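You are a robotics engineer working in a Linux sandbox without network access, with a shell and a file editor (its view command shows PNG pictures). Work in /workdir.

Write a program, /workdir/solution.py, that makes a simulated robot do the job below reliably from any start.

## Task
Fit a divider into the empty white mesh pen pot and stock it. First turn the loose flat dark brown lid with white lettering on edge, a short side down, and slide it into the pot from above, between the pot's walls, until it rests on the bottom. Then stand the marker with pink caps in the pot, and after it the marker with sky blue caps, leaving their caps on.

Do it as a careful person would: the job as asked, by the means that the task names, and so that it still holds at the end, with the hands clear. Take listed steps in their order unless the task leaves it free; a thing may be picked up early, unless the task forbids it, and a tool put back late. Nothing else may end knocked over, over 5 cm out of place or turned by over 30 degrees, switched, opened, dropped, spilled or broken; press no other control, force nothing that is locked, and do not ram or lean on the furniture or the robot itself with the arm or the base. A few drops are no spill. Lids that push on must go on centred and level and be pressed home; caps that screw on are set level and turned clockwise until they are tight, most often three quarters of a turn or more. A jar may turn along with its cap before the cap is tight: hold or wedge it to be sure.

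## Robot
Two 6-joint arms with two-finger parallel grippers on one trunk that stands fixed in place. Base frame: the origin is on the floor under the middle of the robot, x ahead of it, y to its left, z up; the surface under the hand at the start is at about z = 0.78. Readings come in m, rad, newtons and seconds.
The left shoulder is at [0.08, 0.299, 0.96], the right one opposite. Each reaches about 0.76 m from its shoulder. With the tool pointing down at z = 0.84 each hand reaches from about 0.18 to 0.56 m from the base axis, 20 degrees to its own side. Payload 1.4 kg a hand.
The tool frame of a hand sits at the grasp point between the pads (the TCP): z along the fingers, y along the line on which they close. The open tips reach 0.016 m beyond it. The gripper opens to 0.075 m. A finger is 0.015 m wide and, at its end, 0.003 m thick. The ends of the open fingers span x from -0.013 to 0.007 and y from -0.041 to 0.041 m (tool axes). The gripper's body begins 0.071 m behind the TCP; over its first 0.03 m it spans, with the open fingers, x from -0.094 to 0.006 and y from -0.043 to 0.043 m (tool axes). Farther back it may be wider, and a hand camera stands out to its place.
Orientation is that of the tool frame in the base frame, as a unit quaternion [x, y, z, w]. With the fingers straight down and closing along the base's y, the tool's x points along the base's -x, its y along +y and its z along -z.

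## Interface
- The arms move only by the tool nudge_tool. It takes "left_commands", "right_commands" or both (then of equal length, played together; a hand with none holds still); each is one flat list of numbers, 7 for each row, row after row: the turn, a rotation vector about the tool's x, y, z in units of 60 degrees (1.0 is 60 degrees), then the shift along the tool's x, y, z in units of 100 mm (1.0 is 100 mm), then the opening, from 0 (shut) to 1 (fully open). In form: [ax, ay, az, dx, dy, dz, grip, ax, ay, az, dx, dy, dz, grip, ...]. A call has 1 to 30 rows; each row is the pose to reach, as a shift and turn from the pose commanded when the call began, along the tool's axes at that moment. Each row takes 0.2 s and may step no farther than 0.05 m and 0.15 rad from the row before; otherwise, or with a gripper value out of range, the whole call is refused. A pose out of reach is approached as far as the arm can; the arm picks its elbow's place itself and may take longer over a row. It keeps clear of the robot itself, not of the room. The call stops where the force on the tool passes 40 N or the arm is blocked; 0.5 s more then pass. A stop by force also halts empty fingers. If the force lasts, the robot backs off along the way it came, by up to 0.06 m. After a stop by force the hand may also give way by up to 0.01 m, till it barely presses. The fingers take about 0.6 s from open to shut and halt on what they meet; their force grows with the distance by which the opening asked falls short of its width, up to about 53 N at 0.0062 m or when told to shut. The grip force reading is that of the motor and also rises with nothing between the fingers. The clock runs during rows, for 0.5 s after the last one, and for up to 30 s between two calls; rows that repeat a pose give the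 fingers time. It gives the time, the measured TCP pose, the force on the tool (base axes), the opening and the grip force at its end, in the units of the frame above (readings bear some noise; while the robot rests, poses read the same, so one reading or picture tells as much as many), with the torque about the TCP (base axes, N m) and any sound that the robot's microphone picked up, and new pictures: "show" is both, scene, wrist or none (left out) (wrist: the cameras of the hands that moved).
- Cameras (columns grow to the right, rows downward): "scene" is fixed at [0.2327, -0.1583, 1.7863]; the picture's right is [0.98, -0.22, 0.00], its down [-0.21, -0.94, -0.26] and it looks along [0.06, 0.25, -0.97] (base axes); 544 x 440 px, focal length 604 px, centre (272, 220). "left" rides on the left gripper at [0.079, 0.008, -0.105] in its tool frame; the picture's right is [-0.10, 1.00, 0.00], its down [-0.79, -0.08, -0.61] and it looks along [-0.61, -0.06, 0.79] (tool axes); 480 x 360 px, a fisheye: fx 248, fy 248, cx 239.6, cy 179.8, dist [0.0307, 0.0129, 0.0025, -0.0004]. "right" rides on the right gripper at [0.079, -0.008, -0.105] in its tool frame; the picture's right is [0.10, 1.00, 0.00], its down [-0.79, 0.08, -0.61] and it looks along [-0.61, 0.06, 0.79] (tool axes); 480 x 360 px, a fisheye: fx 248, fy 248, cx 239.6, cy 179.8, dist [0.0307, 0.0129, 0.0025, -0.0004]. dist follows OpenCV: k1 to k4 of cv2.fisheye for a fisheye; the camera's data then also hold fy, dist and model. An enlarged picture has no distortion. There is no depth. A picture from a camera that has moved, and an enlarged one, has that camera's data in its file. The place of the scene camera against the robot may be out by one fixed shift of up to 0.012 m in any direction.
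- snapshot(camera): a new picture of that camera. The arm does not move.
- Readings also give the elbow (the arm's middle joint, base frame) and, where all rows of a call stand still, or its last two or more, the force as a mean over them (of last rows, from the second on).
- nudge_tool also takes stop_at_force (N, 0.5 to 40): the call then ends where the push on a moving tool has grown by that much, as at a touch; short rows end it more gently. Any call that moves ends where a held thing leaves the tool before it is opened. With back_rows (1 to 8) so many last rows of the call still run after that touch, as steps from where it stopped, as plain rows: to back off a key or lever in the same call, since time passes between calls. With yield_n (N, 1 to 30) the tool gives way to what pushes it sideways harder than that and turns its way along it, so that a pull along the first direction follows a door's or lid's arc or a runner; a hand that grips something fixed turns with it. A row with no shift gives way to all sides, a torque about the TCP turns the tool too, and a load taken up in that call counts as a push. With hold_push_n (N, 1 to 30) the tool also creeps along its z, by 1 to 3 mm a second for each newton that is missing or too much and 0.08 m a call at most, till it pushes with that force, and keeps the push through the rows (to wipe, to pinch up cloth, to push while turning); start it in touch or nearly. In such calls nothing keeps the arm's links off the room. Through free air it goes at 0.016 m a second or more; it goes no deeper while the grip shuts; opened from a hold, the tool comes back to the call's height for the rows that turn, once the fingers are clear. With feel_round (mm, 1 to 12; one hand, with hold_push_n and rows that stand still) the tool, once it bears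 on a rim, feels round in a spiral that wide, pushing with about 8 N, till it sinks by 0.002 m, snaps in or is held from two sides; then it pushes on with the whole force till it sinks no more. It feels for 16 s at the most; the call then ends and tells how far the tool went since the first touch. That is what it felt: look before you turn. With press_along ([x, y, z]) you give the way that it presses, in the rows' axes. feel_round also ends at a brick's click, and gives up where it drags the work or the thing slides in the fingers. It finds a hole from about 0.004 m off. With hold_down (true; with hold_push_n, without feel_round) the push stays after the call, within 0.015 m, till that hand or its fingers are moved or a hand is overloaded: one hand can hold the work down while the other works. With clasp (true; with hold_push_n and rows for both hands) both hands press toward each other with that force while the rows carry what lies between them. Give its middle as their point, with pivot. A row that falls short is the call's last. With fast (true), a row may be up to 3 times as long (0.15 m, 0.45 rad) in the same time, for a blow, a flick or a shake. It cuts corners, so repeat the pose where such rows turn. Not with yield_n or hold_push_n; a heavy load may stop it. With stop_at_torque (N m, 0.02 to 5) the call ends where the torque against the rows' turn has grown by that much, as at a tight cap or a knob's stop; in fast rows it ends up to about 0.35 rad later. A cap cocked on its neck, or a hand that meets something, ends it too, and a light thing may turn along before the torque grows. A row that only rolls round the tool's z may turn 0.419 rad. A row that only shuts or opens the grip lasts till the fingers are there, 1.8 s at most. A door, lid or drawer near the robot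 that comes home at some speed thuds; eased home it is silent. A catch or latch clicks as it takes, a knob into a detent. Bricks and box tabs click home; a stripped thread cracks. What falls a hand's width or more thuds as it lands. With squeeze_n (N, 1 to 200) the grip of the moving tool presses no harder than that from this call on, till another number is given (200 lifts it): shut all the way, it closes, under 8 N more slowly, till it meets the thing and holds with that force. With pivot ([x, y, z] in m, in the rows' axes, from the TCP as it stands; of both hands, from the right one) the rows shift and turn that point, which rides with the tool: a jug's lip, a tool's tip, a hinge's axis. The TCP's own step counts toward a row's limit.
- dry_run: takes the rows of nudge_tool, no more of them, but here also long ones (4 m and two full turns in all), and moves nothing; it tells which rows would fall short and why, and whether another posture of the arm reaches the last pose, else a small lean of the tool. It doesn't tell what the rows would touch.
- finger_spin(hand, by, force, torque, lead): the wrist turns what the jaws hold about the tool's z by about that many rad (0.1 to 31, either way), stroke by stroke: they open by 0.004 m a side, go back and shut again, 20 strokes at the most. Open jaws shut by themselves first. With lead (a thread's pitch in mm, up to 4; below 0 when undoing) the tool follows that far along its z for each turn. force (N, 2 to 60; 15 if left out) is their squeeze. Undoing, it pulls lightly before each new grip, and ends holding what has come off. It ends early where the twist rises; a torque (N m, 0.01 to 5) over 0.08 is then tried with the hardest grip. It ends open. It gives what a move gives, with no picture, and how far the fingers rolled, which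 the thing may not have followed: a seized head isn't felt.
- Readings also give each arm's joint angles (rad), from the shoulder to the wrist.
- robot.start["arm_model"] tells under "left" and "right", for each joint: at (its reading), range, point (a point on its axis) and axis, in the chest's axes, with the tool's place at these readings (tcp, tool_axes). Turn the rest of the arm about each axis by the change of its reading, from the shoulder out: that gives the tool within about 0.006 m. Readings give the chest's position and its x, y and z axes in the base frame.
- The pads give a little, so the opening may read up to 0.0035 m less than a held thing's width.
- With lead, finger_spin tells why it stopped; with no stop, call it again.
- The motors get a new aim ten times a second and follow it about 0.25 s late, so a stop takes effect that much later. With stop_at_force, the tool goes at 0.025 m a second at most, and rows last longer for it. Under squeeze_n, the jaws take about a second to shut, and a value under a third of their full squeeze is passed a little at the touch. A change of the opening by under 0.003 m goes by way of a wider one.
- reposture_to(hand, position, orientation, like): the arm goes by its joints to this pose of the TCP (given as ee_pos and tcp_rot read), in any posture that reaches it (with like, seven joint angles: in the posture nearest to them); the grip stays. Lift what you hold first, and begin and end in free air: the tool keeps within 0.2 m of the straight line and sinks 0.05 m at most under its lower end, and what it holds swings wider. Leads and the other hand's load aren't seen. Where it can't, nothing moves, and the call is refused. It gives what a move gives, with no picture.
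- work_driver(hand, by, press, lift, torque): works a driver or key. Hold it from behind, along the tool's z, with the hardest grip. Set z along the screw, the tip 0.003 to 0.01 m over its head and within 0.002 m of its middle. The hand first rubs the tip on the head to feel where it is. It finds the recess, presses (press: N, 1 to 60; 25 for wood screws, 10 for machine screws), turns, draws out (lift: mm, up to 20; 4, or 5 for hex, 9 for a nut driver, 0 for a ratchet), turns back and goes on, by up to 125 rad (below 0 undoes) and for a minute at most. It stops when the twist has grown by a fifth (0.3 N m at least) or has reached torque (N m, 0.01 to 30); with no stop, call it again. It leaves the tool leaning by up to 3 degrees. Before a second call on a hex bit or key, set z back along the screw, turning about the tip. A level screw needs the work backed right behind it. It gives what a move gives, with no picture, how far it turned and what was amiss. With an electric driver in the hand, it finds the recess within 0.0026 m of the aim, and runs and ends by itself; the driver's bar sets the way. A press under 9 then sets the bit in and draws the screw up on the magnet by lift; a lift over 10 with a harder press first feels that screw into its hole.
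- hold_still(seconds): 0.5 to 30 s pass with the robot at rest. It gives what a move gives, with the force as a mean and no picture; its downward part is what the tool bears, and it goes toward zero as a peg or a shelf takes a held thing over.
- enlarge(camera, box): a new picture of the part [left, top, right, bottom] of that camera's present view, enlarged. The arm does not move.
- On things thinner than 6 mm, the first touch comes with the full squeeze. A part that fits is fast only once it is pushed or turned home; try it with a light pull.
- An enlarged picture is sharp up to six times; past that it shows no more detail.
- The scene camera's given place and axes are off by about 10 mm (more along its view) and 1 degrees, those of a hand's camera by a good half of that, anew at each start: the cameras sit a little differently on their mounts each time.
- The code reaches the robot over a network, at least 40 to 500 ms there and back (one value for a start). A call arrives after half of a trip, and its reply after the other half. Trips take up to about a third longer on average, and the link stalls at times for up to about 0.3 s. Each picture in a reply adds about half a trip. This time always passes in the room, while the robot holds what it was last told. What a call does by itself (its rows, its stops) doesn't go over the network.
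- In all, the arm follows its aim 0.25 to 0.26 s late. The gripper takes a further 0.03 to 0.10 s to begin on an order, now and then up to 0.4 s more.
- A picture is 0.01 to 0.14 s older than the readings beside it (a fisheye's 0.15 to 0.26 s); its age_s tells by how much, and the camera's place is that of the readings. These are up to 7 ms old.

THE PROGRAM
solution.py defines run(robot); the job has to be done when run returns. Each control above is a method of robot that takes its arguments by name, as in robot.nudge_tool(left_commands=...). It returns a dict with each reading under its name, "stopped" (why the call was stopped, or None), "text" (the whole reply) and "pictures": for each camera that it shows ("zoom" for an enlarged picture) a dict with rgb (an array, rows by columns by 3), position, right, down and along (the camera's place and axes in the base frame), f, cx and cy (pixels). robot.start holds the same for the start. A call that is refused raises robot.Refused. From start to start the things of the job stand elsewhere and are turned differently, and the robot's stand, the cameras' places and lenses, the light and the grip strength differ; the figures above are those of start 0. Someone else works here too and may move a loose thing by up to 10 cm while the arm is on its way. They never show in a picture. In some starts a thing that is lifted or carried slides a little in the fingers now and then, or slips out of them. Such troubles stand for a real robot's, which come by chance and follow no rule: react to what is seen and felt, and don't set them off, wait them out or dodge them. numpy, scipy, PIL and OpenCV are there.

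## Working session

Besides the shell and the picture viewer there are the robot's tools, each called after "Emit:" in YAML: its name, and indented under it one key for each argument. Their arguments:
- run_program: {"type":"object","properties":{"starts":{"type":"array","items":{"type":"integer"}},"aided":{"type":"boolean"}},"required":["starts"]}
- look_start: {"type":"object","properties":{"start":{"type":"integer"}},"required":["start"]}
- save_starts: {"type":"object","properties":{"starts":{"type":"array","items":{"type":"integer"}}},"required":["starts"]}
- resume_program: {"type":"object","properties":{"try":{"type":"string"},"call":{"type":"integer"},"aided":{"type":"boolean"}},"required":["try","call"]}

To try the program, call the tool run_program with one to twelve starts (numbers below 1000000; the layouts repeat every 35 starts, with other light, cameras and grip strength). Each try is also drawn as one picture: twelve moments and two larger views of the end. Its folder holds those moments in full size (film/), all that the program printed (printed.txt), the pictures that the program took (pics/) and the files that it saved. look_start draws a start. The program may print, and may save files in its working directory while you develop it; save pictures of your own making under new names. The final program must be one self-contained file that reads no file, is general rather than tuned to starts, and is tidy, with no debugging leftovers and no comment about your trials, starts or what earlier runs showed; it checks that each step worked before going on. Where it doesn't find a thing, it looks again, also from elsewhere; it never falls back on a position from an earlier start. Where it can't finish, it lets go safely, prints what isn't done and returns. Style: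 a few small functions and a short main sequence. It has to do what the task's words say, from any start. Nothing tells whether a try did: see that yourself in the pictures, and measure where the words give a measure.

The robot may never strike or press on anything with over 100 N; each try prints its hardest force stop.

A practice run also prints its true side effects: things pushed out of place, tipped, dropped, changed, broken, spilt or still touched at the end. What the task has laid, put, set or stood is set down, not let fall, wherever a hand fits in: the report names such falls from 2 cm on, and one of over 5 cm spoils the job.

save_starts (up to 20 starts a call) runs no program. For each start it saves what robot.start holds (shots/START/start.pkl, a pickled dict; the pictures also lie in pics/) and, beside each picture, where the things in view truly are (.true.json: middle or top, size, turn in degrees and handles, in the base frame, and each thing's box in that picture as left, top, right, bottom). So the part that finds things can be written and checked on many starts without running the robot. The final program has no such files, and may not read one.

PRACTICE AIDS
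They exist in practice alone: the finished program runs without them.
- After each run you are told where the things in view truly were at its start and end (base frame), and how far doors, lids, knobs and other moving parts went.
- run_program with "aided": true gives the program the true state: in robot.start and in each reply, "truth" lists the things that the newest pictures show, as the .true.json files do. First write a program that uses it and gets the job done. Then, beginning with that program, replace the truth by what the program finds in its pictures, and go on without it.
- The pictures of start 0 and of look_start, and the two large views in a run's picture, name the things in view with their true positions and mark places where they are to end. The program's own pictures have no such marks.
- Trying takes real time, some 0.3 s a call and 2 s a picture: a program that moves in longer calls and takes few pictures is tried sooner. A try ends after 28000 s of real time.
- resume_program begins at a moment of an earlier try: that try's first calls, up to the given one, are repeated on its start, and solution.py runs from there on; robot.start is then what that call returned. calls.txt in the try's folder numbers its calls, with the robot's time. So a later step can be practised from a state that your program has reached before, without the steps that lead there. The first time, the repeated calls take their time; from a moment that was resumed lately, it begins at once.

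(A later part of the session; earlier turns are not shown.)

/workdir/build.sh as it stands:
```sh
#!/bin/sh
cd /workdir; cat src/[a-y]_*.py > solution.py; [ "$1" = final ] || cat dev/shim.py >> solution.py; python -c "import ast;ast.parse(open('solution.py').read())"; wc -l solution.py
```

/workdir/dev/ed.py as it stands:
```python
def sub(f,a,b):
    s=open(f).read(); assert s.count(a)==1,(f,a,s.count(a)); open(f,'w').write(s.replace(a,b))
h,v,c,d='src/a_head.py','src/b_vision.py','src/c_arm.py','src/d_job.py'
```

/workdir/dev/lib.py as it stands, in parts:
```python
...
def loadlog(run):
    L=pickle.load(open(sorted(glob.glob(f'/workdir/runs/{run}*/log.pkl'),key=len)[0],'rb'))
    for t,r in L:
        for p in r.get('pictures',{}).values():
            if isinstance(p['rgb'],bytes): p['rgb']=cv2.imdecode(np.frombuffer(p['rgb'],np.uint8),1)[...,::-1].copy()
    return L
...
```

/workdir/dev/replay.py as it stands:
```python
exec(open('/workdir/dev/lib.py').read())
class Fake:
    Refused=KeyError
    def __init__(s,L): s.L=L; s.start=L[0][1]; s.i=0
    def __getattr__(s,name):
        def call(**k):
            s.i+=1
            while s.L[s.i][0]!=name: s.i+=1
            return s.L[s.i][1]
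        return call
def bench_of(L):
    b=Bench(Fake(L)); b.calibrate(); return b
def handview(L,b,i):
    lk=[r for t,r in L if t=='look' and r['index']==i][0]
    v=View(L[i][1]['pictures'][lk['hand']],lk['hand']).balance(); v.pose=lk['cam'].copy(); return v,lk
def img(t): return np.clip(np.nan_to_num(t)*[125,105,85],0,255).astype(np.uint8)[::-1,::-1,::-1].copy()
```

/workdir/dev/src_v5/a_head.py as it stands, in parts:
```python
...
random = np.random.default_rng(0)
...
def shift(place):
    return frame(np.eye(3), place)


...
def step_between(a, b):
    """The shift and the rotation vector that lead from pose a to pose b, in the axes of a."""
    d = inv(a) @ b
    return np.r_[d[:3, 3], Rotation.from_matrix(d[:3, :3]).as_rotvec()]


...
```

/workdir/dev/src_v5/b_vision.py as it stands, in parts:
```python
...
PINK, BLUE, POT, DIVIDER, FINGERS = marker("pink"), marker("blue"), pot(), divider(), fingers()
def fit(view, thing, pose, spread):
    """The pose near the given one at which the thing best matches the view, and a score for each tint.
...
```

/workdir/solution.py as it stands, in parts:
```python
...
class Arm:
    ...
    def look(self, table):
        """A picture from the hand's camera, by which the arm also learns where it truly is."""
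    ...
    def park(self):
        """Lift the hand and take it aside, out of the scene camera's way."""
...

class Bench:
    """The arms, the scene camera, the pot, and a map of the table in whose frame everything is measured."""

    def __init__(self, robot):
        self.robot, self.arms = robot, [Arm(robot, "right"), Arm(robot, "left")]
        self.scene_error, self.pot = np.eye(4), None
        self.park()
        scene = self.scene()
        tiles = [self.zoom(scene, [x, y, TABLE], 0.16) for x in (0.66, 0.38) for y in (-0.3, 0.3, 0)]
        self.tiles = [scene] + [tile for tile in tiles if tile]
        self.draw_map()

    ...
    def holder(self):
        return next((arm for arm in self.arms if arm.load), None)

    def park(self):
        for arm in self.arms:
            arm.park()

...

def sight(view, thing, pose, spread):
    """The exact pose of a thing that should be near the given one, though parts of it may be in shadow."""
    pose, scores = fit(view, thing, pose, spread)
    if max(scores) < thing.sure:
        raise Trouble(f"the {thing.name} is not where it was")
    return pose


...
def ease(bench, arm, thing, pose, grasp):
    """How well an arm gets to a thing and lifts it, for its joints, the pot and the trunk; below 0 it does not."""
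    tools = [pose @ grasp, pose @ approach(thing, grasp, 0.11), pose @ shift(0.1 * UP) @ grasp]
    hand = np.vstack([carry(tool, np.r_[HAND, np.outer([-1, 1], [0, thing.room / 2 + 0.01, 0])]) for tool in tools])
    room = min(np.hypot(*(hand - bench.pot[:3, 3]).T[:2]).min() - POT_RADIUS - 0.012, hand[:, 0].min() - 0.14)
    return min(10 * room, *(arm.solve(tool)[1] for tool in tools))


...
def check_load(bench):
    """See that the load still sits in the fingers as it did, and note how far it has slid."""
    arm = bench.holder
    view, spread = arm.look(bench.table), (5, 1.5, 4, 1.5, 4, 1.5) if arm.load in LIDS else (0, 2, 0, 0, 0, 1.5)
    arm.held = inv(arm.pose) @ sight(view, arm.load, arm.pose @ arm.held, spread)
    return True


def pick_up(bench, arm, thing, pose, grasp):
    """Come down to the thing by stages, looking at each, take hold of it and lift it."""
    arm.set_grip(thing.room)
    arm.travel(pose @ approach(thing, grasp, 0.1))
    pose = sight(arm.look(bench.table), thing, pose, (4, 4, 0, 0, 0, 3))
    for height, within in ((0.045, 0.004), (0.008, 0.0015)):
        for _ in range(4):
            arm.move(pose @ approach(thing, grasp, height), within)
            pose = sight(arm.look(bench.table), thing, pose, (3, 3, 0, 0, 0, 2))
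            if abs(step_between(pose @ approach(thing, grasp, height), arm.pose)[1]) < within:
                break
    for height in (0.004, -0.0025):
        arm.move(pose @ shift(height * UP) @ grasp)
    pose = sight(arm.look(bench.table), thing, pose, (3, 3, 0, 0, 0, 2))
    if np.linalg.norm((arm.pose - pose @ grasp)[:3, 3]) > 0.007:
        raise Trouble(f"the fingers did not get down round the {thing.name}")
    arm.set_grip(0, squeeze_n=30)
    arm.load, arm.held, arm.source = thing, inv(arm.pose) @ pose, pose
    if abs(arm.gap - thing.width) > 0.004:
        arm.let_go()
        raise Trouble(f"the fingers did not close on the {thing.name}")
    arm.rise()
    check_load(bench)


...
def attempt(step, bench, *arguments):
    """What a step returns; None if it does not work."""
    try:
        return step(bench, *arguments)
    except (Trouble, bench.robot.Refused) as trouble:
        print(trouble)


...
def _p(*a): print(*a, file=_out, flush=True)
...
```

```bash
cd /workdir && for s in 2 5 11 20; do echo "--- $s"; grep -E '^==|HOOK|TRUE brown|LAG|!!' runs/036_start$s/dbg.txt | cut -c1-130 | head -16; done; grep -B12 -m1 TROUBLE runs/036_start2/dbg.txt | cut -c1-170
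```

```text
--- 2
HOOK near end 0.45056700426335716 right
HOOK lays at 495 [ 582.9 -182.   785.7] -169.19093281154983
== pick_up lid call 19
      TRUE brown ink pad lid [0.4, -0.2, 0.786] yaw -90.0 tilt 0 [0.78, 0.791]
== TROUBLE in pick_up the lid is not where it was
== stands_in_pot lid call 27
== TROUBLE in stands_in_pot the lid is not to be seen in the pot
== fetch lid call 42
== pick_up lid call 44
  LAG right [ 1.6  0.3  2.1 -2.2  1.5  2.8]
  LAG right [ 1.3  0.7  1.4 -2.3  1.1  1.9]
  LAG right [ 2.  -0.5 -0.7 -1.9  0.6  2.5]
  LAG right [-0.2  1.2  1.6 -2.7 -0.7 -0.3]
  LAG right [ 0.1  0.9  1.5 -2.6 -0.1 -0.3]
      TRUE brown ink pad lid [0.4, -0.199, 0.876] yaw -91.0 tilt 0 [0.87, 0.882]
== put_in call 59
--- 5
HOOK near end 0.41003484844027227 right
HOOK lays at 43 [ 572.2 -144.1  785.7] 165.1974815515102
== pick_up lid call 19
  LAG right [-0.9  2.2 -0.4 -0.2 -0.7 -1.2]
      TRUE brown ink pad lid [0.4, -0.15, 0.786] yaw -90.0 tilt 0 [0.78, 0.791]
== TROUBLE in pick_up the lid is not where it was
== stands_in_pot lid call 29
== TROUBLE in stands_in_pot the lid is not to be seen in the pot
== fetch lid call 44
== pick_up lid call 46
  LAG right [ 2.  -1.4  0.7 -0.7 -1.   2.3]
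  LAG right [ 2.5  1.7  0.9 -3.2 -1.4  2.4]
      TRUE brown ink pad lid [0.399, -0.146, 0.877] yaw -90.0 tilt 0 [0.871, 0.883]
== put_in call 61
      TRUE brown ink pad lid [0.375, -0.19, 0.972] yaw 37.0 tilt 60 [0.927, 1.016]
      TRUE brown ink pad lid [0.417, -0.007, 0.973] yaw 57.0 tilt 89 [0.926, 1.02]
--- 11
HOOK near end 0.6389344075037702 right
HOOK lays at 599 [ 615.  -210.3  785.7] 14.736860611351243
== pick_up lid call 19
      TRUE brown ink pad lid [0.35, -0.1, 0.786] yaw -90.0 tilt 0 [0.78, 0.791]
== TROUBLE in pick_up the lid is not where it was
== stands_in_pot lid call 25
== TROUBLE in stands_in_pot the lid is not to be seen in the pot
== fetch lid call 40
== pick_up lid call 42
  LAG right [ 1.3  0.3  1.1 -1.1  1.8  2.6]
  LAG right [ 0.9  1.6  0.8 -2.   2.4  0.3]
      TRUE brown ink pad lid [0.348, -0.099, 0.875] yaw -90.0 tilt 0 [0.869, 0.881]
== put_in call 57
      TRUE brown ink pad lid [0.402, -0.145, 0.966] yaw 46.0 tilt 64 [0.922, 1.011]
      TRUE brown ink pad lid [0.401, 0.036, 0.972] yaw 59.0 tilt 88 [0.924, 1.019]
      TRUE brown ink pad lid [0.409, 0.03, 0.941] yaw -35.0 tilt 88 [0.888, 0.994]
--- 20
HOOK near end 0.3784146444147751 right
HOOK lays at 72 [ 574.1 -176.5  785.7] 154.88386789700138
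== pick_up lid call 19
      TRUE brown ink pad lid [0.45, -0.2, 0.786] yaw -90.0 tilt 0 [0.78, 0.791]
== TROUBLE in pick_up the lid is not where it was
== stands_in_pot lid call 26
== TROUBLE in stands_in_pot the lid is not to be seen in the pot
== fetch lid call 41
== pick_up lid call 43
  LAG right [ 2.3 -1.2  0.8 -0.1 -0.6  0.7]
  LAG right [ 3.   1.6 -0.5 -2.6  0.6  0. ]
   !! 56 stopped in row 13 (right hand): the held thing left the tool; the commanded pose is now the measured one
== TROUBLE in pick_up the lid slipped out of the fingers
== TROUBLE in fetch the lid slipped out of the fingers
== stands_in_pot lid call 56
  LAG right [-2.6 -0.7  2.4 -0.7  0.2 -0.1]
  look #34 call 23 right True [237] corr [-34.7  -5.9   3.3] [2.4 0.5 1.5] tcp [ 333.2 -273.2  902.7] gap 0.0751
      TRUE brown ink pad lid [0.4, -0.2, 0.786] yaw -90.0 tilt 0 [0.78, 0.791]
      TRUE pink marker [0.37, 0.115, 0.787] yaw 0.0 tilt 90 [0.78, 0.793]
      TRUE sky blue marker [0.46, 0.135, 0.787] yaw 0.0 tilt 90 [0.78, 0.793]
      TRUE pen pot [0.424, -0.038, 0.829] yaw 10.0 tilt 0 [0.78, 0.878]
    fit lid #34 0.76/0.76 moved [-0.3 -0.2  0.   0.   0.   0.2] at [ 366.9 -200.4  785.7]
  move right t=57.7 calls 1 left [-1.5  0.1 -0.2] [-0.2  0.2  0.1] F [-3.3, 0.6, 0.3]
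  look #39 call 25 right True [148] corr [-0.5  0.8 -0.3] [ 0.1 -0.  -0. ] tcp [ 365.5 -266.3  842.8] gap 0.0751
    fit lid #39 0.71/0.71 moved [ 0.2 -0.1  0.   0.   0.  -0. ] at [ 366.8 -200.6  785.7]
  move right t=63.6 calls 1 left [-0.2 -0.4 -0.2] [ 0.  -0.  -0.2] F [-0.2, 0.5, 1.0]
  look #44 call 27 right True [105] corr [-0.2  1.6  0.1] [-0.2  0.2 -0.3] tcp [ 366.9 -266.2  806.2] gap 0.0751
    fit lid #44 0.63/0.63 moved [-0.  -0.1  0.   0.   0.   0. ] at [ 366.7 -200.6  785.7]
== TROUBLE in pick_up the lid is not where it was
```

```bash
cd /workdir && cat dev/scores.py; python dev/scores.py 029; python dev/scores.py 030; for s in 5 11 20; do grep -B1 -m1 TROUBLE runs/036_start$s/dbg.txt | head -1 | cut -c1-120; done; grep -h 'fit lid' runs/029*/dbg.txt runs/03[0-5]*/dbg.txt | awk '{split($4,a,"/"); b=int(a[2]*20)/20; h[b]++} END{for(k in h) print k, h[k]}' | sort -n
```

```text
import pickle,glob,sys,collections,numpy as np,re
np.set_printoptions(precision=2,suppress=True,linewidth=200)
S=collections.defaultdict(list)
for run in sorted(sum([glob.glob(f'runs/{a}*_start*') for a in sys.argv[1:]],[])):
    try: lines=open(run+'/dbg.txt').read().splitlines()
    except Exception: continue
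    looks={}; phase='init'
    for l in lines:
        if l.startswith('== ') and 'TROUBLE' not in l: phase=l.split()[1]
        m=re.match(r'  look #(\d+) call \d+ (\w+).* gap ([\d.]+)',l)
        if m: looks[m[1]]='own' if float(m[3])<0.02 or 0.06<float(m[3])<0.072 else 'empty'
        m=re.match(r'    fit (lid|pink marker|blue marker|pot) #(\d+) ([\d.]+)/([\d.]+)',l)
        if m: S[m[1].split()[-1],phase if m[2] in looks else 'zoom',looks.get(m[2],'')].append((float(m[4]) if m[2] in looks else float(m[3]),run[5:]+'#'+m[2]))
for k,v in sorted(S.items()):
    v.sort(); print(k,len(v),'median',v[len(v)//2][0],v[:4] , 'next',[x[0] for x in v[4:14]])
('lid', 'pick_up', 'empty') 52 median 0.87 [(0.8, '029_start1054#31'), (0.81, '029_start1050#90'), (0.81, '029_start1052#33'), (0.82, '029_start1050#33')] next [0.82, 0.82, 0.82, 0.83, 0.83, 0.83, 0.84, 0.84, 0.85, 0.85]
('lid', 'pick_up', 'own') 12 median 0.89 [(0.87, '029_start1056#55'), (0.88, '029_start1052#57'), (0.89, '029_start1051#57'), (0.89, '029_start1054#57')] next [0.89, 0.89, 0.89, 0.89, 0.89, 0.9, 0.9, 0.91]
('lid', 'put_in', 'own') 27 median 0.9 [(0.88, '029_start1056#71'), (0.88, '029_start1056#80'), (0.89, '029_start1052#73'), (0.89, '029_start1053#84')] next [0.89, 0.89, 0.9, 0.9, 0.9, 0.9, 0.9, 0.9, 0.9, 0.9]
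('lid', 'zoom', '') 50 median 0.93 [(0.88, '029_start1054#14'), (0.9, '029_start1055#17'), (0.9, '029_start1057#17'), (0.9, '029_start1060#17')] next [0.91, 0.91, 0.91, 0.91, 0.92, 0.92, 0.92, 0.92, 0.92, 0.92]
('marker', 'pick_up', 'empty') 98 median 0.78 [(0.67, '029_start1059#153'), (0.69, '029_start1059#284'), (0.69, '029_start1060#159'), (0.7, '029_start1052#282')] next [0.71, 0.71, 0.71, 0.72, 0.72, 0.72, 0.72, 0.72, 0.72, 0.72]
('marker', 'pick_up', 'own') 24 median 0.74 [(0.58, '029_start1060#309'), (0.62, '029_start1051#181'), (0.62, '029_start1058#316'), (0.67, '029_start1059#310')] next [0.7, 0.7, 0.71, 0.72, 0.72, 0.72, 0.74, 0.74, 0.74, 0.74]
('marker', 'put_in', 'empty') 58 median 0.43 [(0.26, '029_start1056#196'), (0.28, '029_start1051#201'), (0.28, '029_start1052#203'), (0.28, '029_start1054#329')] next [0.29, 0.29, 0.31, 0.33, 0.33, 0.34, 0.34, 0.35, 0.35, 0.35]
('marker', 'put_in', 'own') 58 median 0.5 [(0.35, '029_start1058#196'), (0.35, '029_start1058#334'), (0.38, '029_start1060#327'), (0.4, '029_start1059#327')] next [0.41, 0.43, 0.43, 0.43, 0.43, 0.44, 0.44, 0.44, 0.45, 0.46]
('marker', 'zoom', '') 25 median 0.73 [(0.0, '029_start1052#273'), (0.41, '029_start1052#275'), (0.5, '029_start1052#146'), (0.66, '029_start1053#148')] next [0.69, 0.71, 0.71, 0.73, 0.73, 0.73, 0.73, 0.73, 0.73, 0.74]
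('pot', 'zoom', '') 232 median 0.47 [(0.23, '029_start1061#66'), (0.29, '029_start1051#213'), (0.29, '029_start1051#227'), (0.29, '029_start1061#103')] next [0.29, 0.3, 0.3, 0.3, 0.3, 0.3, 0.3, 0.3, 0.3, 0.3]
('lid', 'pick_up', 'empty') 64 median 0.86 [(0.36, '030_start1070#161'), (0.37, '030_start1070#152'), (0.49, '030_start1070#138'), (0.51, '030_start1070#143')] next [0.64, 0.78, 0.79, 0.8, 0.81, 0.81, 0.81, 0.81, 0.81, 0.81]
('lid', 'pick_up', 'own') 13 median 0.89 [(0.69, '030_start1070#175'), (0.86, '030_start1066#59'), (0.87, '030_start1069#58'), (0.88, '030_start1067#59')] next [0.89, 0.89, 0.89, 0.89, 0.89, 0.89, 0.89, 0.9, 0.9]
('lid', 'put_in', 'own') 27 median 0.91 [(0.83, '030_start1070#193'), (0.86, '030_start1070#206'), (0.87, '030_start1066#84'), (0.89, '030_start1066#75')] next [0.89, 0.89, 0.89, 0.89, 0.9, 0.9, 0.9, 0.9, 0.9, 0.91]
('lid', 'zoom', '') 68 median 0.91 [(0.02, '030_start1070#124'), (0.06, '030_start1070#104'), (0.06, '030_start1070#118'), (0.08, '030_start1070#98')] next [0.1, 0.1, 0.16, 0.18, 0.18, 0.21, 0.27, 0.29, 0.29, 0.3]
('marker', 'pick_up', 'empty') 97 median 0.78 [(0.68, '030_start1073#157'), (0.7, '030_start1073#277'), (0.71, '030_start1065#278'), (0.71, '030_start1066#174')] next [0.71, 0.71, 0.71, 0.72, 0.72, 0.72, 0.72, 0.72, 0.73, 0.73]
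('marker', 'pick_up', 'own') 24 median 0.73 [(0.56, '030_start1064#334'), (0.68, '030_start1067#183'), (0.68, '030_start1067#312'), (0.68, '030_start1073#301')] next [0.71, 0.71, 0.71, 0.71, 0.72, 0.72, 0.72, 0.72, 0.73, 0.74]
('marker', 'put_in', 'empty') 61 median 0.4 [(0.27, '030_start1067#204'), (0.29, '030_start1069#212'), (0.3, '030_start1064#219'), (0.3, '030_start1066#219')] next [0.31, 0.32, 0.33, 0.34, 0.35, 0.35, 0.35, 0.36, 0.36, 0.37]
('marker', 'put_in', 'own') 61 median 0.53 [(0.33, '030_start1073#199'), (0.39, '030_start1064#350'), (0.41, '030_start1073#319'), (0.41, '030_start1073#331')] next [0.43, 0.44, 0.46, 0.47, 0.47, 0.48, 0.48, 0.49, 0.49, 0.49]
('marker', 'zoom', '') 36 median 0.68 [(0.0, '030_start1066#148'), (0.0, '030_start1066#150'), (0.0, '030_start1066#152'), (0.0, '030_start1066#154')] next [0.0, 0.0, 0.0, 0.0, 0.0, 0.0, 0.0, 0.0, 0.37, 0.46]
('pot', 'zoom', '') 241 median 0.47 [(0.24, '030_start1065#70'), (0.25, '030_start1065#133'), (0.25, '030_start1070#185'), (0.25, '030_start1070#74')] next [0.26, 0.26, 0.26, 0.27, 0.28, 0.29, 0.29, 0.29, 0.29, 0.29]
    fit lid #48 0.65/0.65 moved [-0.2 -0.   0.   0.   0.  -0.1] at [ 444.8 -160.8  785.7]
    fit lid #39 0.65/0.65 moved [-0.3  0.   0.   0.   0.   0.3] at [352.5 -76.1 785.7]
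    fit lid #41 0.67/0.67 moved [-0.5  0.   0.   0.   0.   0.1] at [ 446.8 -190.8  785.7]
0 97
0.05 166
0.1 58
0.15 72
0.2 27
0.25 23
0.3 35
0.35 131
0.4 31
0.45 50
0.5 40
0.55 3
0.6 11
0.65 4
0.75 7
0.8 152
0.85 413
0.9 345
```

```bash
cd /workdir && cat > dev/falsefit.py <<'E'
exec(open('/workdir/dev/replay.py').read())
rng=np.random.default_rng(1); out=collections.defaultdict(list) if 'collections' in dir() else None
import collections; out=collections.defaultdict(list)
for run in ['029_start1050','029_start1054','030_start1066','030_start1071']:
    L=loadlog(run); b=bench_of(L)
    looks={r['index'] for t,r in L if t=='look'}
    for name,th in (('lid',LID),('pink marker',PINK),('blue marker',BLUE)):
        r=[r for t,r in L if t=='fit' and r['thing']==name and r['index'] in looks][0]
        v,lk=handview(L,b,r['index'])
        for k in range(40):
            a=rng.uniform(0,2*np.pi) if k%2 else rng.choice([0,np.pi])+rng.normal()*0.1; d=rng.uniform(0.01,0.1)
            prior=r['pose']@shift([d*np.cos(a),d*np.sin(a),0])
            q,s=fit(v,th,prior,(4,4,0,0,0,3)); e=step_between(r['pose'],q)
            if np.linalg.norm(e[:3])>0.004: out[name.split()[-1]].append((round(max(s),2),round(min(s),2),int(e[0]*1000),int(e[1]*1000)))
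        print(run,name,'true',np.round(fit(v,th,r['pose'],(4,4,0,0,0,3))[1],2))
for k,v in out.items(): v.sort(reverse=True); print(k,len(v),[tuple(map(float,x)) for x in v[:8]],'above sure',sum(x[0]>(0.68 if k=='lid' else .2) for x in v), 'min above', [tuple(map(float,x)) for x in v if x[1]>0.2][:12])
E
python dev/falsefit.py
```

```text
029_start1050 lid true [0.8]
029_start1050 pink marker true [0.7 0.7 0.7]
029_start1050 blue marker true [0.7 0.7 0.7]
029_start1054 lid true [0.8]
029_start1054 pink marker true [0.7 0.7 0.7]
029_start1054 blue marker true [0.8 0.7 0.7]
030_start1066 lid true [0.8]
030_start1066 pink marker true [0.7 0.7 0.7]
030_start1066 blue marker true [0.8 0.7 0.7]
030_start1071 lid true [0.8]
030_start1071 pink marker true [0.8 0.7 0.7]
030_start1071 blue marker true [0.8 0.7 0.7]
lid 98 [(0.6600000262260437, 0.6600000262260437, 6.0, 0.0), (0.5299999713897705, 0.5299999713897705, 18.0, 0.0), (0.5299999713897705, 0.5299999713897705, 18.0, 0.0), (0.5, 0.5, 18.0, 0.0), (0.4399999976158142, 0.4399999976158142, -4.0, -17.0), (0.4399999976158142, 0.4399999976158142, -20.0, 0.0), (0.4300000071525574, 0.4300000071525574, 12.0, -17.0), (0.4300000071525574, 0.4300000071525574, -4.0, -17.0)] above sure 0 min above [(0.6600000262260437, 0.6600000262260437, 6.0, 0.0), (0.5299999713897705, 0.5299999713897705, 18.0, 0.0), (0.5299999713897705, 0.5299999713897705, 18.0, 0.0), (0.5, 0.5, 18.0, 0.0), (0.4399999976158142, 0.4399999976158142, -4.0, -17.0), (0.4399999976158142, 0.4399999976158142, -20.0, 0.0), (0.4300000071525574, 0.4300000071525574, 12.0, -17.0), (0.4300000071525574, 0.4300000071525574, -4.0, -17.0), (0.4300000071525574, 0.4300000071525574, -14.0, -17.0), (0.41999998688697815, 0.41999998688697815, 19.0, -17.0), (0.41999998688697815, 0.41999998688697815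, 13.0, -17.0), (0.41999998688697815, 0.41999998688697815, 1.0, -17.0)]
marker 189 [(0.6000000238418579, 0.0, 19.0, -91.0), (0.5799999833106995, 0.0, 20.0, -90.0), (0.5699999928474426, 0.0, 20.0, -90.0), (0.550000011920929, 0.0, 19.0, -90.0), (0.5, 0.17000000178813934, -26.0, 0.0), (0.4000000059604645, 0.0, 43.0, 0.0), (0.38999998569488525, 0.0, 43.0, 0.0), (0.38999998569488525, 0.0, 43.0, 0.0)] above sure 47 min above []
```

```bash
cd /workdir && python - <<'E'
import glob,re,collections
S=collections.defaultdict(list)
for run in sorted(glob.glob('runs/02[4-9]_*')+glob.glob('runs/030_*')):
    try: lines=open(run+'/dbg.txt').read().splitlines()
    except Exception: continue
    phase=None
    for l in lines:
        if l.startswith('== ') and 'TROUBLE' not in l: phase=l.split()[1]; k=0
        m=re.match(r'  look #(\d+).* tcp \[\s*(\S+)\s+(\S+)\s+(\S+)\s*\] gap ([\d.]+)',l)
        if m: z=float(m[4]); gap=float(m[5])
        m=re.match(r'    fit (pink marker|blue marker) #(\d+) ([\d.]+)/([\d.]+)',l)
        if m and phase=='pick_up':
            st='held' if gap<0.02 else 'first' if k==0 else 'mid' if z>820 else 'low'
            S[m[1],st].append((float(m[3]),run[5:]+'#'+m[2])); k+=1
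for k,v in sorted(S.items()):
    v.sort(); print(k,len(v),'median',v[len(v)//2][0],v[:3],[x[0] for x in v[3:12]])
E
```

```text
('blue marker', 'first') 33 median 0.7 [(0.6, '024_start32#283'), (0.6, '029_start1059#284'), (0.61, '029_start1053#290')] [0.64, 0.65, 0.66, 0.66, 0.67, 0.67, 0.68, 0.68, 0.68]
('blue marker', 'held') 25 median 0.2 [(0.08, '030_start1066#338'), (0.1, '029_start1054#309'), (0.11, '030_start1067#312')] [0.12, 0.14, 0.16, 0.17, 0.18, 0.18, 0.19, 0.2, 0.2]
('blue marker', 'low') 68 median 0.5 [(0.28, '030_start1066#331'), (0.31, '029_start1054#302'), (0.37, '030_start1066#324')] [0.38, 0.38, 0.39, 0.39, 0.4, 0.42, 0.42, 0.43, 0.43]
('blue marker', 'mid') 33 median 0.72 [(0.64, '030_start1066#319'), (0.66, '024_start63#335'), (0.67, '029_start1054#286')] [0.68, 0.68, 0.68, 0.7, 0.7, 0.71, 0.71, 0.71, 0.71]
('pink marker', 'first') 33 median 0.69 [(0.59, '024_start32#163'), (0.63, '029_start1053#155'), (0.63, '029_start1059#153')] [0.63, 0.65, 0.66, 0.66, 0.67, 0.68, 0.68, 0.68, 0.69]
('pink marker', 'held') 25 median 0.46 [(0.34, '030_start1067#183'), (0.36, '029_start1059#177'), (0.39, '029_start1054#182')] [0.39, 0.41, 0.41, 0.41, 0.41, 0.44, 0.45, 0.45, 0.46]
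('pink marker', 'low') 67 median 0.57 [(0.45, '030_start1067#176'), (0.47, '030_start1066#191'), (0.48, '029_start1054#175')] [0.49, 0.5, 0.5, 0.5, 0.5, 0.5, 0.51, 0.51, 0.51]
('pink marker', 'mid') 33 median 0.7 [(0.64, '029_start1054#159'), (0.64, '030_start1067#164'), (0.65, '024_start63#218')] [0.65, 0.66, 0.67, 0.68, 0.68, 0.68, 0.68, 0.69, 0.69]
```

```bash
cd /workdir && cp dev/src_v5/* src/ && python - <<'E'
exec(open('dev/ed.py').read())
sub(c,'''def sight(view, thing, pose, spread):
    """The exact pose of a thing that should be near the given one, though parts of it may be in shadow."""
    pose, scores = fit(view, thing, pose, spread)
    if max(scores) < thing.sure:
''','''def sight(view, thing, pose, spread, shaded=False):
    """The exact pose of a thing that should be near the given one; in the hand's shade, one of its tints will do."""
    pose, scores = fit(view, thing, pose, spread)
    if (max if shaded else min)(scores) < thing.sure:
''') if 'def sight' in open(c).read() else sub(d,'''def sight(view, thing, pose, spread):
    """The exact pose of a thing that should be near the given one, though parts of it may be in shadow."""
    pose, scores = fit(view, thing, pose, spread)
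    if max(scores) < thing.sure:
''','''def sight(view, thing, pose, spread, shaded=False):
    """The exact pose of a thing that should be near the given one; in the hand's shade, one of its tints will do."""
    pose, scores = fit(view, thing, pose, spread)
    if (max if shaded else min)(scores) < thing.sure:
''')
sub(d,"sight(view, arm.load, arm.pose @ arm.held, spread)","sight(view, arm.load, arm.pose @ arm.held, spread, shaded=True)")
sub(d,'''            pose = sight(arm.look(bench.table), thing, pose, (3, 3, 0, 0, 0, 2))
            if abs''','''            pose = sight(arm.look(bench.table), thing, pose, (3, 3, 0, 0, 0, 2), shaded=height < 0.04)
            if abs''')
sub(d,'''    pose = sight(arm.look(bench.table), thing, pose, (3, 3, 0, 0, 0, 2))
    if np.linalg''','''    pose = sight(arm.look(bench.table), thing, pose, (3, 3, 0, 0, 0, 2), shaded=True)
    if np.linalg''')
E
cat > dev/hook_stale.py <<'E'

# ---- practice only: the program is given an out-of-date place once for each thing, and for the pot at each thing
_done = set(); _pu = pick_up; _pi = put_in; _rng = np.random.default_rng()
def pick_up(bench, arm, thing, pose, grasp):
    if thing.name not in _done:
        _done.add(thing.name)
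        for _ in range(100):
            a = _rng.choice([0, np.pi]) + 0.05 * _rng.normal() if _rng.random() < 0.6 else _rng.uniform(0, 6.28)
            step = _rng.uniform(0.012, 0.06) * np.array([np.cos(a), np.sin(a), 0])
            if ease(bench, arm, thing, pose @ shift(step), grasp) > 0: break
        _p('HOOK stale', thing.name, step * 1000); pose = pose @ shift(step)
    return _pu(bench, arm, thing, pose, grasp)
def put_in(bench):
    key = 'pot' + bench.holder.load.name
    if key not in _done:
        _done.add(key); a = _rng.uniform(0, 6.28); step = _rng.uniform(0.008, 0.08) * np.array([np.cos(a), np.sin(a), 0])
        _p('HOOK stale pot', step * 1000); bench.pot = bench.pot @ shift(step)
    return _pi(bench)
E
./build.sh && cat dev/hook_stale.py >> solution.py; diff -r src dev/src_v5 | grep -c '^<'
```

```text
927 solution.py
6
```

Emit:
run_program:
  starts: [3,8,16,27]
  aided: true

```text
start 3: the program ran to its end; ended at 866 s after 275 calls; force stops 0; side effects: none; picture: runs/037_start3/film.png
truly, at the start (base frame, m): brown ink pad lid middle [0.45, -0.15, 0.786], turned -90.0 degrees; pen pot top [0.487, 0.001, 0.784], turned -75.0 degrees; pink marker middle [0.42, 0.165, 0.787], turned 0.0 degrees; sky blue marker middle [0.51, 0.185, 0.787], turned 0.0 degrees; pink fine tip cap middle [0.42, 0.088, 0.787], turned 180.0 degrees; pink brush tip cap middle [0.42, 0.212, 0.787], turned 0.0 degrees; pen pot middle [0.487, 0.001, 0.829], turned -75.0 degrees; sky blue fine tip cap middle [0.51, 0.108, 0.787], turned 180.0 degrees; sky blue brush tip cap middle [0.51, 0.232, 0.787], turned 0.0 degrees; dotted embossing plate middle [0.625, -0.525, 0.783], turned -88.0 degrees; green card strip middle [0.64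, -0.36, 0.78]; dark green fine tip cap middle [0.659, 0.272, 0.787], turned 54.0 degrees
truly, at the end (base frame, m): brown ink pad lid middle [0.487, -0.002, 0.831], turned -149.0 degrees; pen pot top [0.488, -0.001, 0.784], turned -72.0 degrees; pink marker middle [0.508, -0.015, 0.87], turned -95.0 degrees; sky blue marker middle [0.483, -0.029, 0.875], turned -134.0 degrees; pencil middle [0.4, 0.65, 0.784], turned -90.0 degrees; pencil middle [0.45, 0.65, 0.784], turned -90.0 degrees; stamp scrubber middle [0.625, 0.49, 0.786], turned -88.0 degrees; dotted embossing plate middle [0.625, -0.525, 0.783], turned -88.0 degrees
truly, parts that move: spray button slides from 0 (shut) to 6 (open) mm: -0 at the start, -0 to -0 on the way, -0 at the end; square punch lever turns from 0 (shut) to 20 (open) degrees: -0 at the start, -0 to -0 on the way, -0 at the end; square punch ram slides from 0 (shut) to 8 (open) mm: -0 at the start, -0 to -0 on the way, -0 at the end
the lid is not where it was
the lid is not to be seen in the pot
the pot is not where it was
the pot is not where it was
the pot is not where it was
done

start 8: the program ran to its end; ended at 694 s after 235 calls; force stops 0; side effects: none; picture: runs/037_start8/film.png
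truly, at the start (base frame, m): brown ink pad lid middle [0.4, -0.1, 0.786], turned -90.0 degrees; pen pot top [0.421, 0.054, 0.784], turned -9.0 degrees; pink marker middle [0.37, 0.215, 0.787], turned 0.0 degrees; sky blue marker middle [0.46, 0.235, 0.787], turned 0.0 degrees; pink brush tip cap middle [0.37, 0.262, 0.787], turned 0.0 degrees; pink fine tip cap middle [0.37, 0.138, 0.787], turned 180.0 degrees; sky blue brush tip cap middle [0.46, 0.282, 0.787], turned 0.0 degrees; sky blue fine tip cap middle [0.46, 0.158, 0.787], turned 180.0 degrees; pen pot middle [0.421, 0.054, 0.829], turned -9.0 degrees; dotted embossing plate middle [0.575, -0.475, 0.783], turned -88.0 degrees; dark green fine tip cap middle [0.609, 0.322, 0.787], turned 54.0 degrees; green card strip middle [0.59, -0.31, 0.78]; turtle card strip middle [0.642, 0.125, 0.784]; dark green marker middle [0.672, 0.278, 0.787], turned -126.0 degrees; grid paper pad middle [0.646, 0.092, 0.782], turned -92.0 degrees; light green marker middle [0.626, 0.004, 0.79], turned 157.0 degrees
truly, at the end (base frame, m): brown ink pad lid middle [0.422, 0.054, 0.831], turned -138.0 degrees; pen pot top [0.423, 0.055, 0.784], turned -8.0 degrees; pink marker middle [0.445, 0.04, 0.873], turned -138.0 degrees; sky blue marker middle [0.421, 0.027, 0.876], turned -129.0 degrees; dotted embossing plate middle [0.575, -0.475, 0.783], turned -88.0 degrees; green card strip middle [0.59, -0.31, 0.78]; dark green fine tip cap middle [0.609, 0.322, 0.787], turned 54.0 degrees
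truly, parts that move: spray button slides from 0 (shut) to 6 (open) mm: -0 at the start, -0 to -0 on the way, -0 at the end; square punch ram slides from 0 (shut) to 8 (open) mm: -0 at the start, -0 to -0 on the way, -0 at the end
the pot is not where it was
the pot is not where it was
the pot is not where it was
done

start 16: the program ran to its end; ended at 692 s after 230 calls; force stops 0; side effects: none; picture: runs/037_start16/film.png
truly, at the start (base frame, m): brown ink pad lid middle [0.4, -0.15, 0.786], turned -90.0 degrees; pen pot top [0.448, 0.018, 0.784], turned 127.0 degrees; pink marker middle [0.37, 0.165, 0.787], turned 0.0 degrees; sky blue marker middle [0.46, 0.185, 0.787], turned 0.0 degrees; pink brush tip cap middle [0.37, 0.212, 0.787], turned 0.0 degrees; pink fine tip cap middle [0.37, 0.088, 0.787], turned 180.0 degrees; pen pot middle [0.448, 0.018, 0.829], turned 127.0 degrees; sky blue fine tip cap middle [0.46, 0.108, 0.787], turned 180.0 degrees; sky blue brush tip cap middle [0.46, 0.232, 0.787], turned 0.0 degrees; white card panel middle [0.598, -0.245, 0.78]; light green marker middle [0.626, -0.046, 0.79], turned 157.0 degrees; dark green fine tip cap middle [0.609, 0.272, 0.787], turned 54.0 degrees; turtle card strip middle [0.642, 0.075, 0.784]; green card strip middle [0.59, -0.36, 0.78]; grid paper pad middle [0.646, 0.042, 0.782], turned -92.0 degrees; dark green marker middle [0.672, 0.228, 0.787], turned -126.0 degrees
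truly, at the end (base frame, m): brown ink pad lid middle [0.447, 0.018, 0.831], turned -140.0 degrees; pen pot top [0.449, 0.02, 0.784], turned 126.0 degrees; pink marker middle [0.473, 0.007, 0.872], turned -133.0 degrees; sky blue marker middle [0.451, -0.008, 0.875], turned -128.0 degrees; dotted embossing plate middle [0.575, -0.525, 0.783], turned -88.0 degrees; green card strip middle [0.59, -0.36, 0.78]
truly, parts that move: spray button slides from 0 (shut) to 6 (open) mm: -0 at the start, -0 to -0 on the way, -0 at the end; square punch ram slides from 0 (shut) to 8 (open) mm: -0 at the start, -0 to -0 on the way, -0 at the end
the pot is not where it was
the pot is not where it was
the pot is not where it was
done

start 27: the program ran to its end; ended at 964 s after 348 calls; force stops 0; side effects: none; picture: runs/037_start27/film.png
truly, at the start (base frame, m): brown ink pad lid middle [0.4, -0.15, 0.786], turned -90.0 degrees; pen pot top [0.42, 0.0, 0.784], turned 129.0 degrees; pink marker middle [0.37, 0.165, 0.787], turned 0.0 degrees; sky blue marker middle [0.46, 0.185, 0.787], turned 0.0 degrees; pink brush tip cap middle [0.37, 0.212, 0.787], turned 0.0 degrees; sky blue brush tip cap middle [0.46, 0.232, 0.787], turned 0.0 degrees; pink fine tip cap middle [0.37, 0.088, 0.787], turned 180.0 degrees; sky blue fine tip cap middle [0.46, 0.108, 0.787], turned 180.0 degrees; pen pot middle [0.42, 0.0, 0.829], turned 129.0 degrees; dark green fine tip cap middle [0.609, 0.272, 0.787], turned 54.0 degrees; dotted embossing plate middle [0.575, -0.525, 0.783], turned -88.0 degrees; green card strip middle [0.59, -0.36, 0.78]; dark green marker middle [0.671, 0.228, 0.787], turned -126.0 degrees; turtle card strip middle [0.642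, 0.075, 0.784]; light green fine tip cap middle [0.692, 0.253, 0.787], turned 61.0 degrees; stamp scrubber middle [0.575, 0.49, 0.786], turned -88.0 degrees
truly, at the end (base frame, m): brown ink pad lid middle [0.421, -0.002, 0.831], turned -144.0 degrees; pen pot top [0.423, -0.001, 0.784], turned 128.0 degrees; pink marker middle [0.445, -0.015, 0.872], turned -133.0 degrees; sky blue marker middle [0.421, -0.028, 0.875], turned -141.0 degrees; dotted embossing plate middle [0.575, -0.525, 0.783], turned -88.0 degrees; stamp scrubber middle [0.575, 0.49, 0.786], turned -88.0 degrees; green card strip middle [0.59, -0.36, 0.78]
truly, parts that move: spray button slides from 0 (shut) to 6 (open) mm: -0 at the start, -0 to -0 on the way, -0 at the end; square punch ram slides from 0 (shut) to 8 (open) mm: -0 at the start, -0 to -0 on the way, -0 at the end
the lid is not where it was
the lid is not to be seen in the pot
the pot is not where it was
the pink marker is not where it was
the pot is not where it was
the pot is not where it was
done
```

```bash
cd /workdir && for s in 3 8 16 27; do echo "--- $s"; grep -A4 -E 'HOOK stale (lid|pink|blue)' runs/037_start$s/dbg.txt | grep -E 'HOOK' | cut -c1-80 | tr '\n' ';'; echo; awk '/HOOK stale (lid|pink|blue)/{n=0;on=1} on&&/fit (lid|pink|blue)/{n++; if(n<=2) print substr($0,1,110)}' runs/037_start$s/dbg.txt; done; grep -E '^==' runs/037_start3/dbg.txt | tr '\n' ';' | cut -c1-1800
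```

```text
--- 3
HOOK stale lid [47.6  1.2  0. ];HOOK stale pink marker [-17.    0.8   0. ];HOOK stale blue marker [12.7  6.3  0. ];
    fit lid #31 0.52/0.52 moved [-29.6  -0.6   0.    0.    0.    0.1] at [ 444.8 -193.3  785.7]
    fit lid #54 0.92/0.92 moved [ 1.2 -1.7  0.   0.   0.  -0.1] at [ 444.3 -175.2  785.7]
    fit pink marker #260 0.71/0.71 moved [15.8 -0.7  0.   0.   0.  -0.2] at [413.9 123.3 786.7]
    fit pink marker #265 0.72/0.74 moved [ 0.1  0.1  0.   0.   0.  -0.1] at [413.8 123.4 786.7]
    fit blue marker #397 0.71/0.72 moved [-15.4  -5.5   0.    0.    0.   -0.1] at [503.4 142.5 786.7]
    fit blue marker #402 0.71/0.78 moved [ 0.  -0.2  0.   0.   0.  -0.1] at [503.5 142.6 786.7]
--- 8
HOOK stale lid [-35.4   3.7   0. ];HOOK stale pink marker [ 5.  17.3  0. ];HOOK stale blue marker [-46.9  -2.4   0. ];
    fit lid #34 0.80/0.80 moved [35.1 -3.7  0.   0.   0.  -0.4] at [ 377.2 -110.5  785.7]
    fit lid #39 0.85/0.85 moved [ 0.4 -0.1  0.   0.   0.   0.1] at [ 377.1 -110.9  785.7]
    fit pink marker #170 0.67/0.70 moved [ -6.7 -17.2   0.    0.    0.   -0.2] at [341.8 187.1 786.7]
    fit pink marker #175 0.73/0.73 moved [ 0.3  0.1  0.   0.   0.  -0.2] at [341.7 187.4 786.7]
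    fit blue marker #322 0.67/0.69 moved [45.9  2.8  0.   0.   0.  -0.3] at [430.9 209.1 786.7]
    fit blue marker #327 0.73/0.75 moved [-1.   0.3  0.   0.   0.   0.1] at [430.6 208.1 786.7]
--- 16
HOOK stale lid [22.4 10.5  0. ];HOOK stale pink marker [43.8 -0.4  0. ];HOOK stale blue marker [-48.4  -1.8   0. ];
    fit lid #33 0.82/0.82 moved [-22.4 -10.1   0.    0.    0.   -0.3] at [ 401.2 -148.9  785.7]
    fit lid #38 0.87/0.87 moved [-0.1 -0.1  0.   0.   0.  -0.1] at [ 401.  -148.8  785.7]
    fit pink marker #172 0.65/0.71 moved [-44.7  -0.5   0.    0.    0.   -0.2] at [371.5 151.1 786.7]
    fit pink marker #177 0.71/0.78 moved [ 0.3 -0.2  0.   0.   0.  -0.1] at [371.7 151.4 786.7]
    fit blue marker #310 0.71/0.77 moved [48.3  1.2  0.   0.   0.  -0. ] at [461.3 171.5 786.7]
    fit blue marker #315 0.73/0.81 moved [-0.1  0.   0.   0.   0.  -0. ] at [461.3 171.4 786.7]
--- 27
HOOK stale lid [ 18.4 -26.5   0. ];HOOK stale pink marker [-48.   16.7   0. ];HOOK stale blue marker [-54.1   0.9   0. ];
    fit lid #33 0.44/0.44 moved [-8.9  9.   0.   0.   0.  -0.6] at [ 388.6 -151.7  785.7]
    fit lid #56 0.93/0.93 moved [-0.3 -2.1  0.   0.   0.   1.3] at [ 405.9 -141.7  785.7]
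    fit pink marker #278 0.00/0.00 moved [-0.  0.  0.  0.  0.  0.] at [353.  108.9 786.7]
    fit pink marker #304 0.69/0.75 moved [-0.6 -0.5  0.   0.   0.   1.4] at [368.5 157.4 786.7]
    fit blue marker #508 0.68/0.75 moved [53.2 -0.1  0.   0.   0.  -0.1] at [457.5 179.3 786.7]
    fit blue marker #515 0.75/0.78 moved [-1.1  0.2  0.   0.   0.  -0.1] at [457.3 178.2 786.7]
== fetch lid call 15;== pick_up lid call 17;== TROUBLE in pick_up the lid is not where it was;== TROUBLE in fetch the lid is not where it was;== stands_in_pot lid call 21;== TROUBLE in stands_in_pot the lid is not to be seen in the pot;== fetch lid call 35;== pick_up lid call 37;== put_in call 51;== TROUBLE in put_in the pot is not where it was;== recover call 55;== free_spot call 56;== put_down call 58;== fetch lid call 73;== pick_up lid call 75;== put_in call 89;== stands_in_pot lid call 121;== fetch pink marker call 135;== pick_up pink marker call 137;== put_in call 152;== TROUBLE in put_in the pot is not where it was;== recover call 156;== put_in call 161;== stands_in_pot pink marker call 191;== fetch blue marker call 206;== pick_up blue marker call 208;== put_in call 222;== TROUBLE in put_in the pot is not where it was;== recover call 227;== put_in call 232;== stands_in_pot blue marker call 262;
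```

```bash
cd /workdir && python - <<'E'
exec(open('dev/ed.py').read())
f=c if 'class Bench' in open(c).read() else d
sub(f,'''        self.scene_error, self.pot = np.eye(4), None
        self.park()
''','''        self.scene_error, self.pot = np.eye(4), None
        attempt(Bench.park, self)
''')
E
./build.sh final; awk 'length>120{print FILENAME": "FNR}' solution.py; python -m pyflakes solution.py 2>&1 | head; python - <<'E'
import ast,re,collections
s=open('/workdir/solution.py').read(); t=ast.parse(s)
names=[n.name for n in ast.walk(t) if isinstance(n,(ast.FunctionDef,ast.ClassDef))]+[x.id for n in t.body if isinstance(n,ast.Assign) for tg in n.targets for x in ast.walk(tg) if isinstance(x,ast.Name)]
print('used once:',[n for n in names if len(re.findall(r'\b'+n+r'\b',s))<2])
print('longest functions:',sorted(((n.end_lineno-n.lineno+1,n.name) for n in ast.walk(t) if isinstance(n,ast.FunctionDef)),reverse=True)[:5])
print(re.findall(r'open\(|pickle|truth|imwrite|sleep',s))
E
grep -n '^# ----' -B2 solution.py | grep -v '^--' | awk 'NR%3!=0 && length>5' ; md5sum solution.py; cp solution.py dev/final_a.py
```

```text
839 solution.py
python3.13: No module named pyflakes
used once: ['run']
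longest functions: [(26, 'fit'), (23, 'pick_up'), (17, 'search'), (16, 'put_in'), (14, 'outline')]
[]
6290c69178e0e8857b1c4289c7b8ff15  solution.py
```

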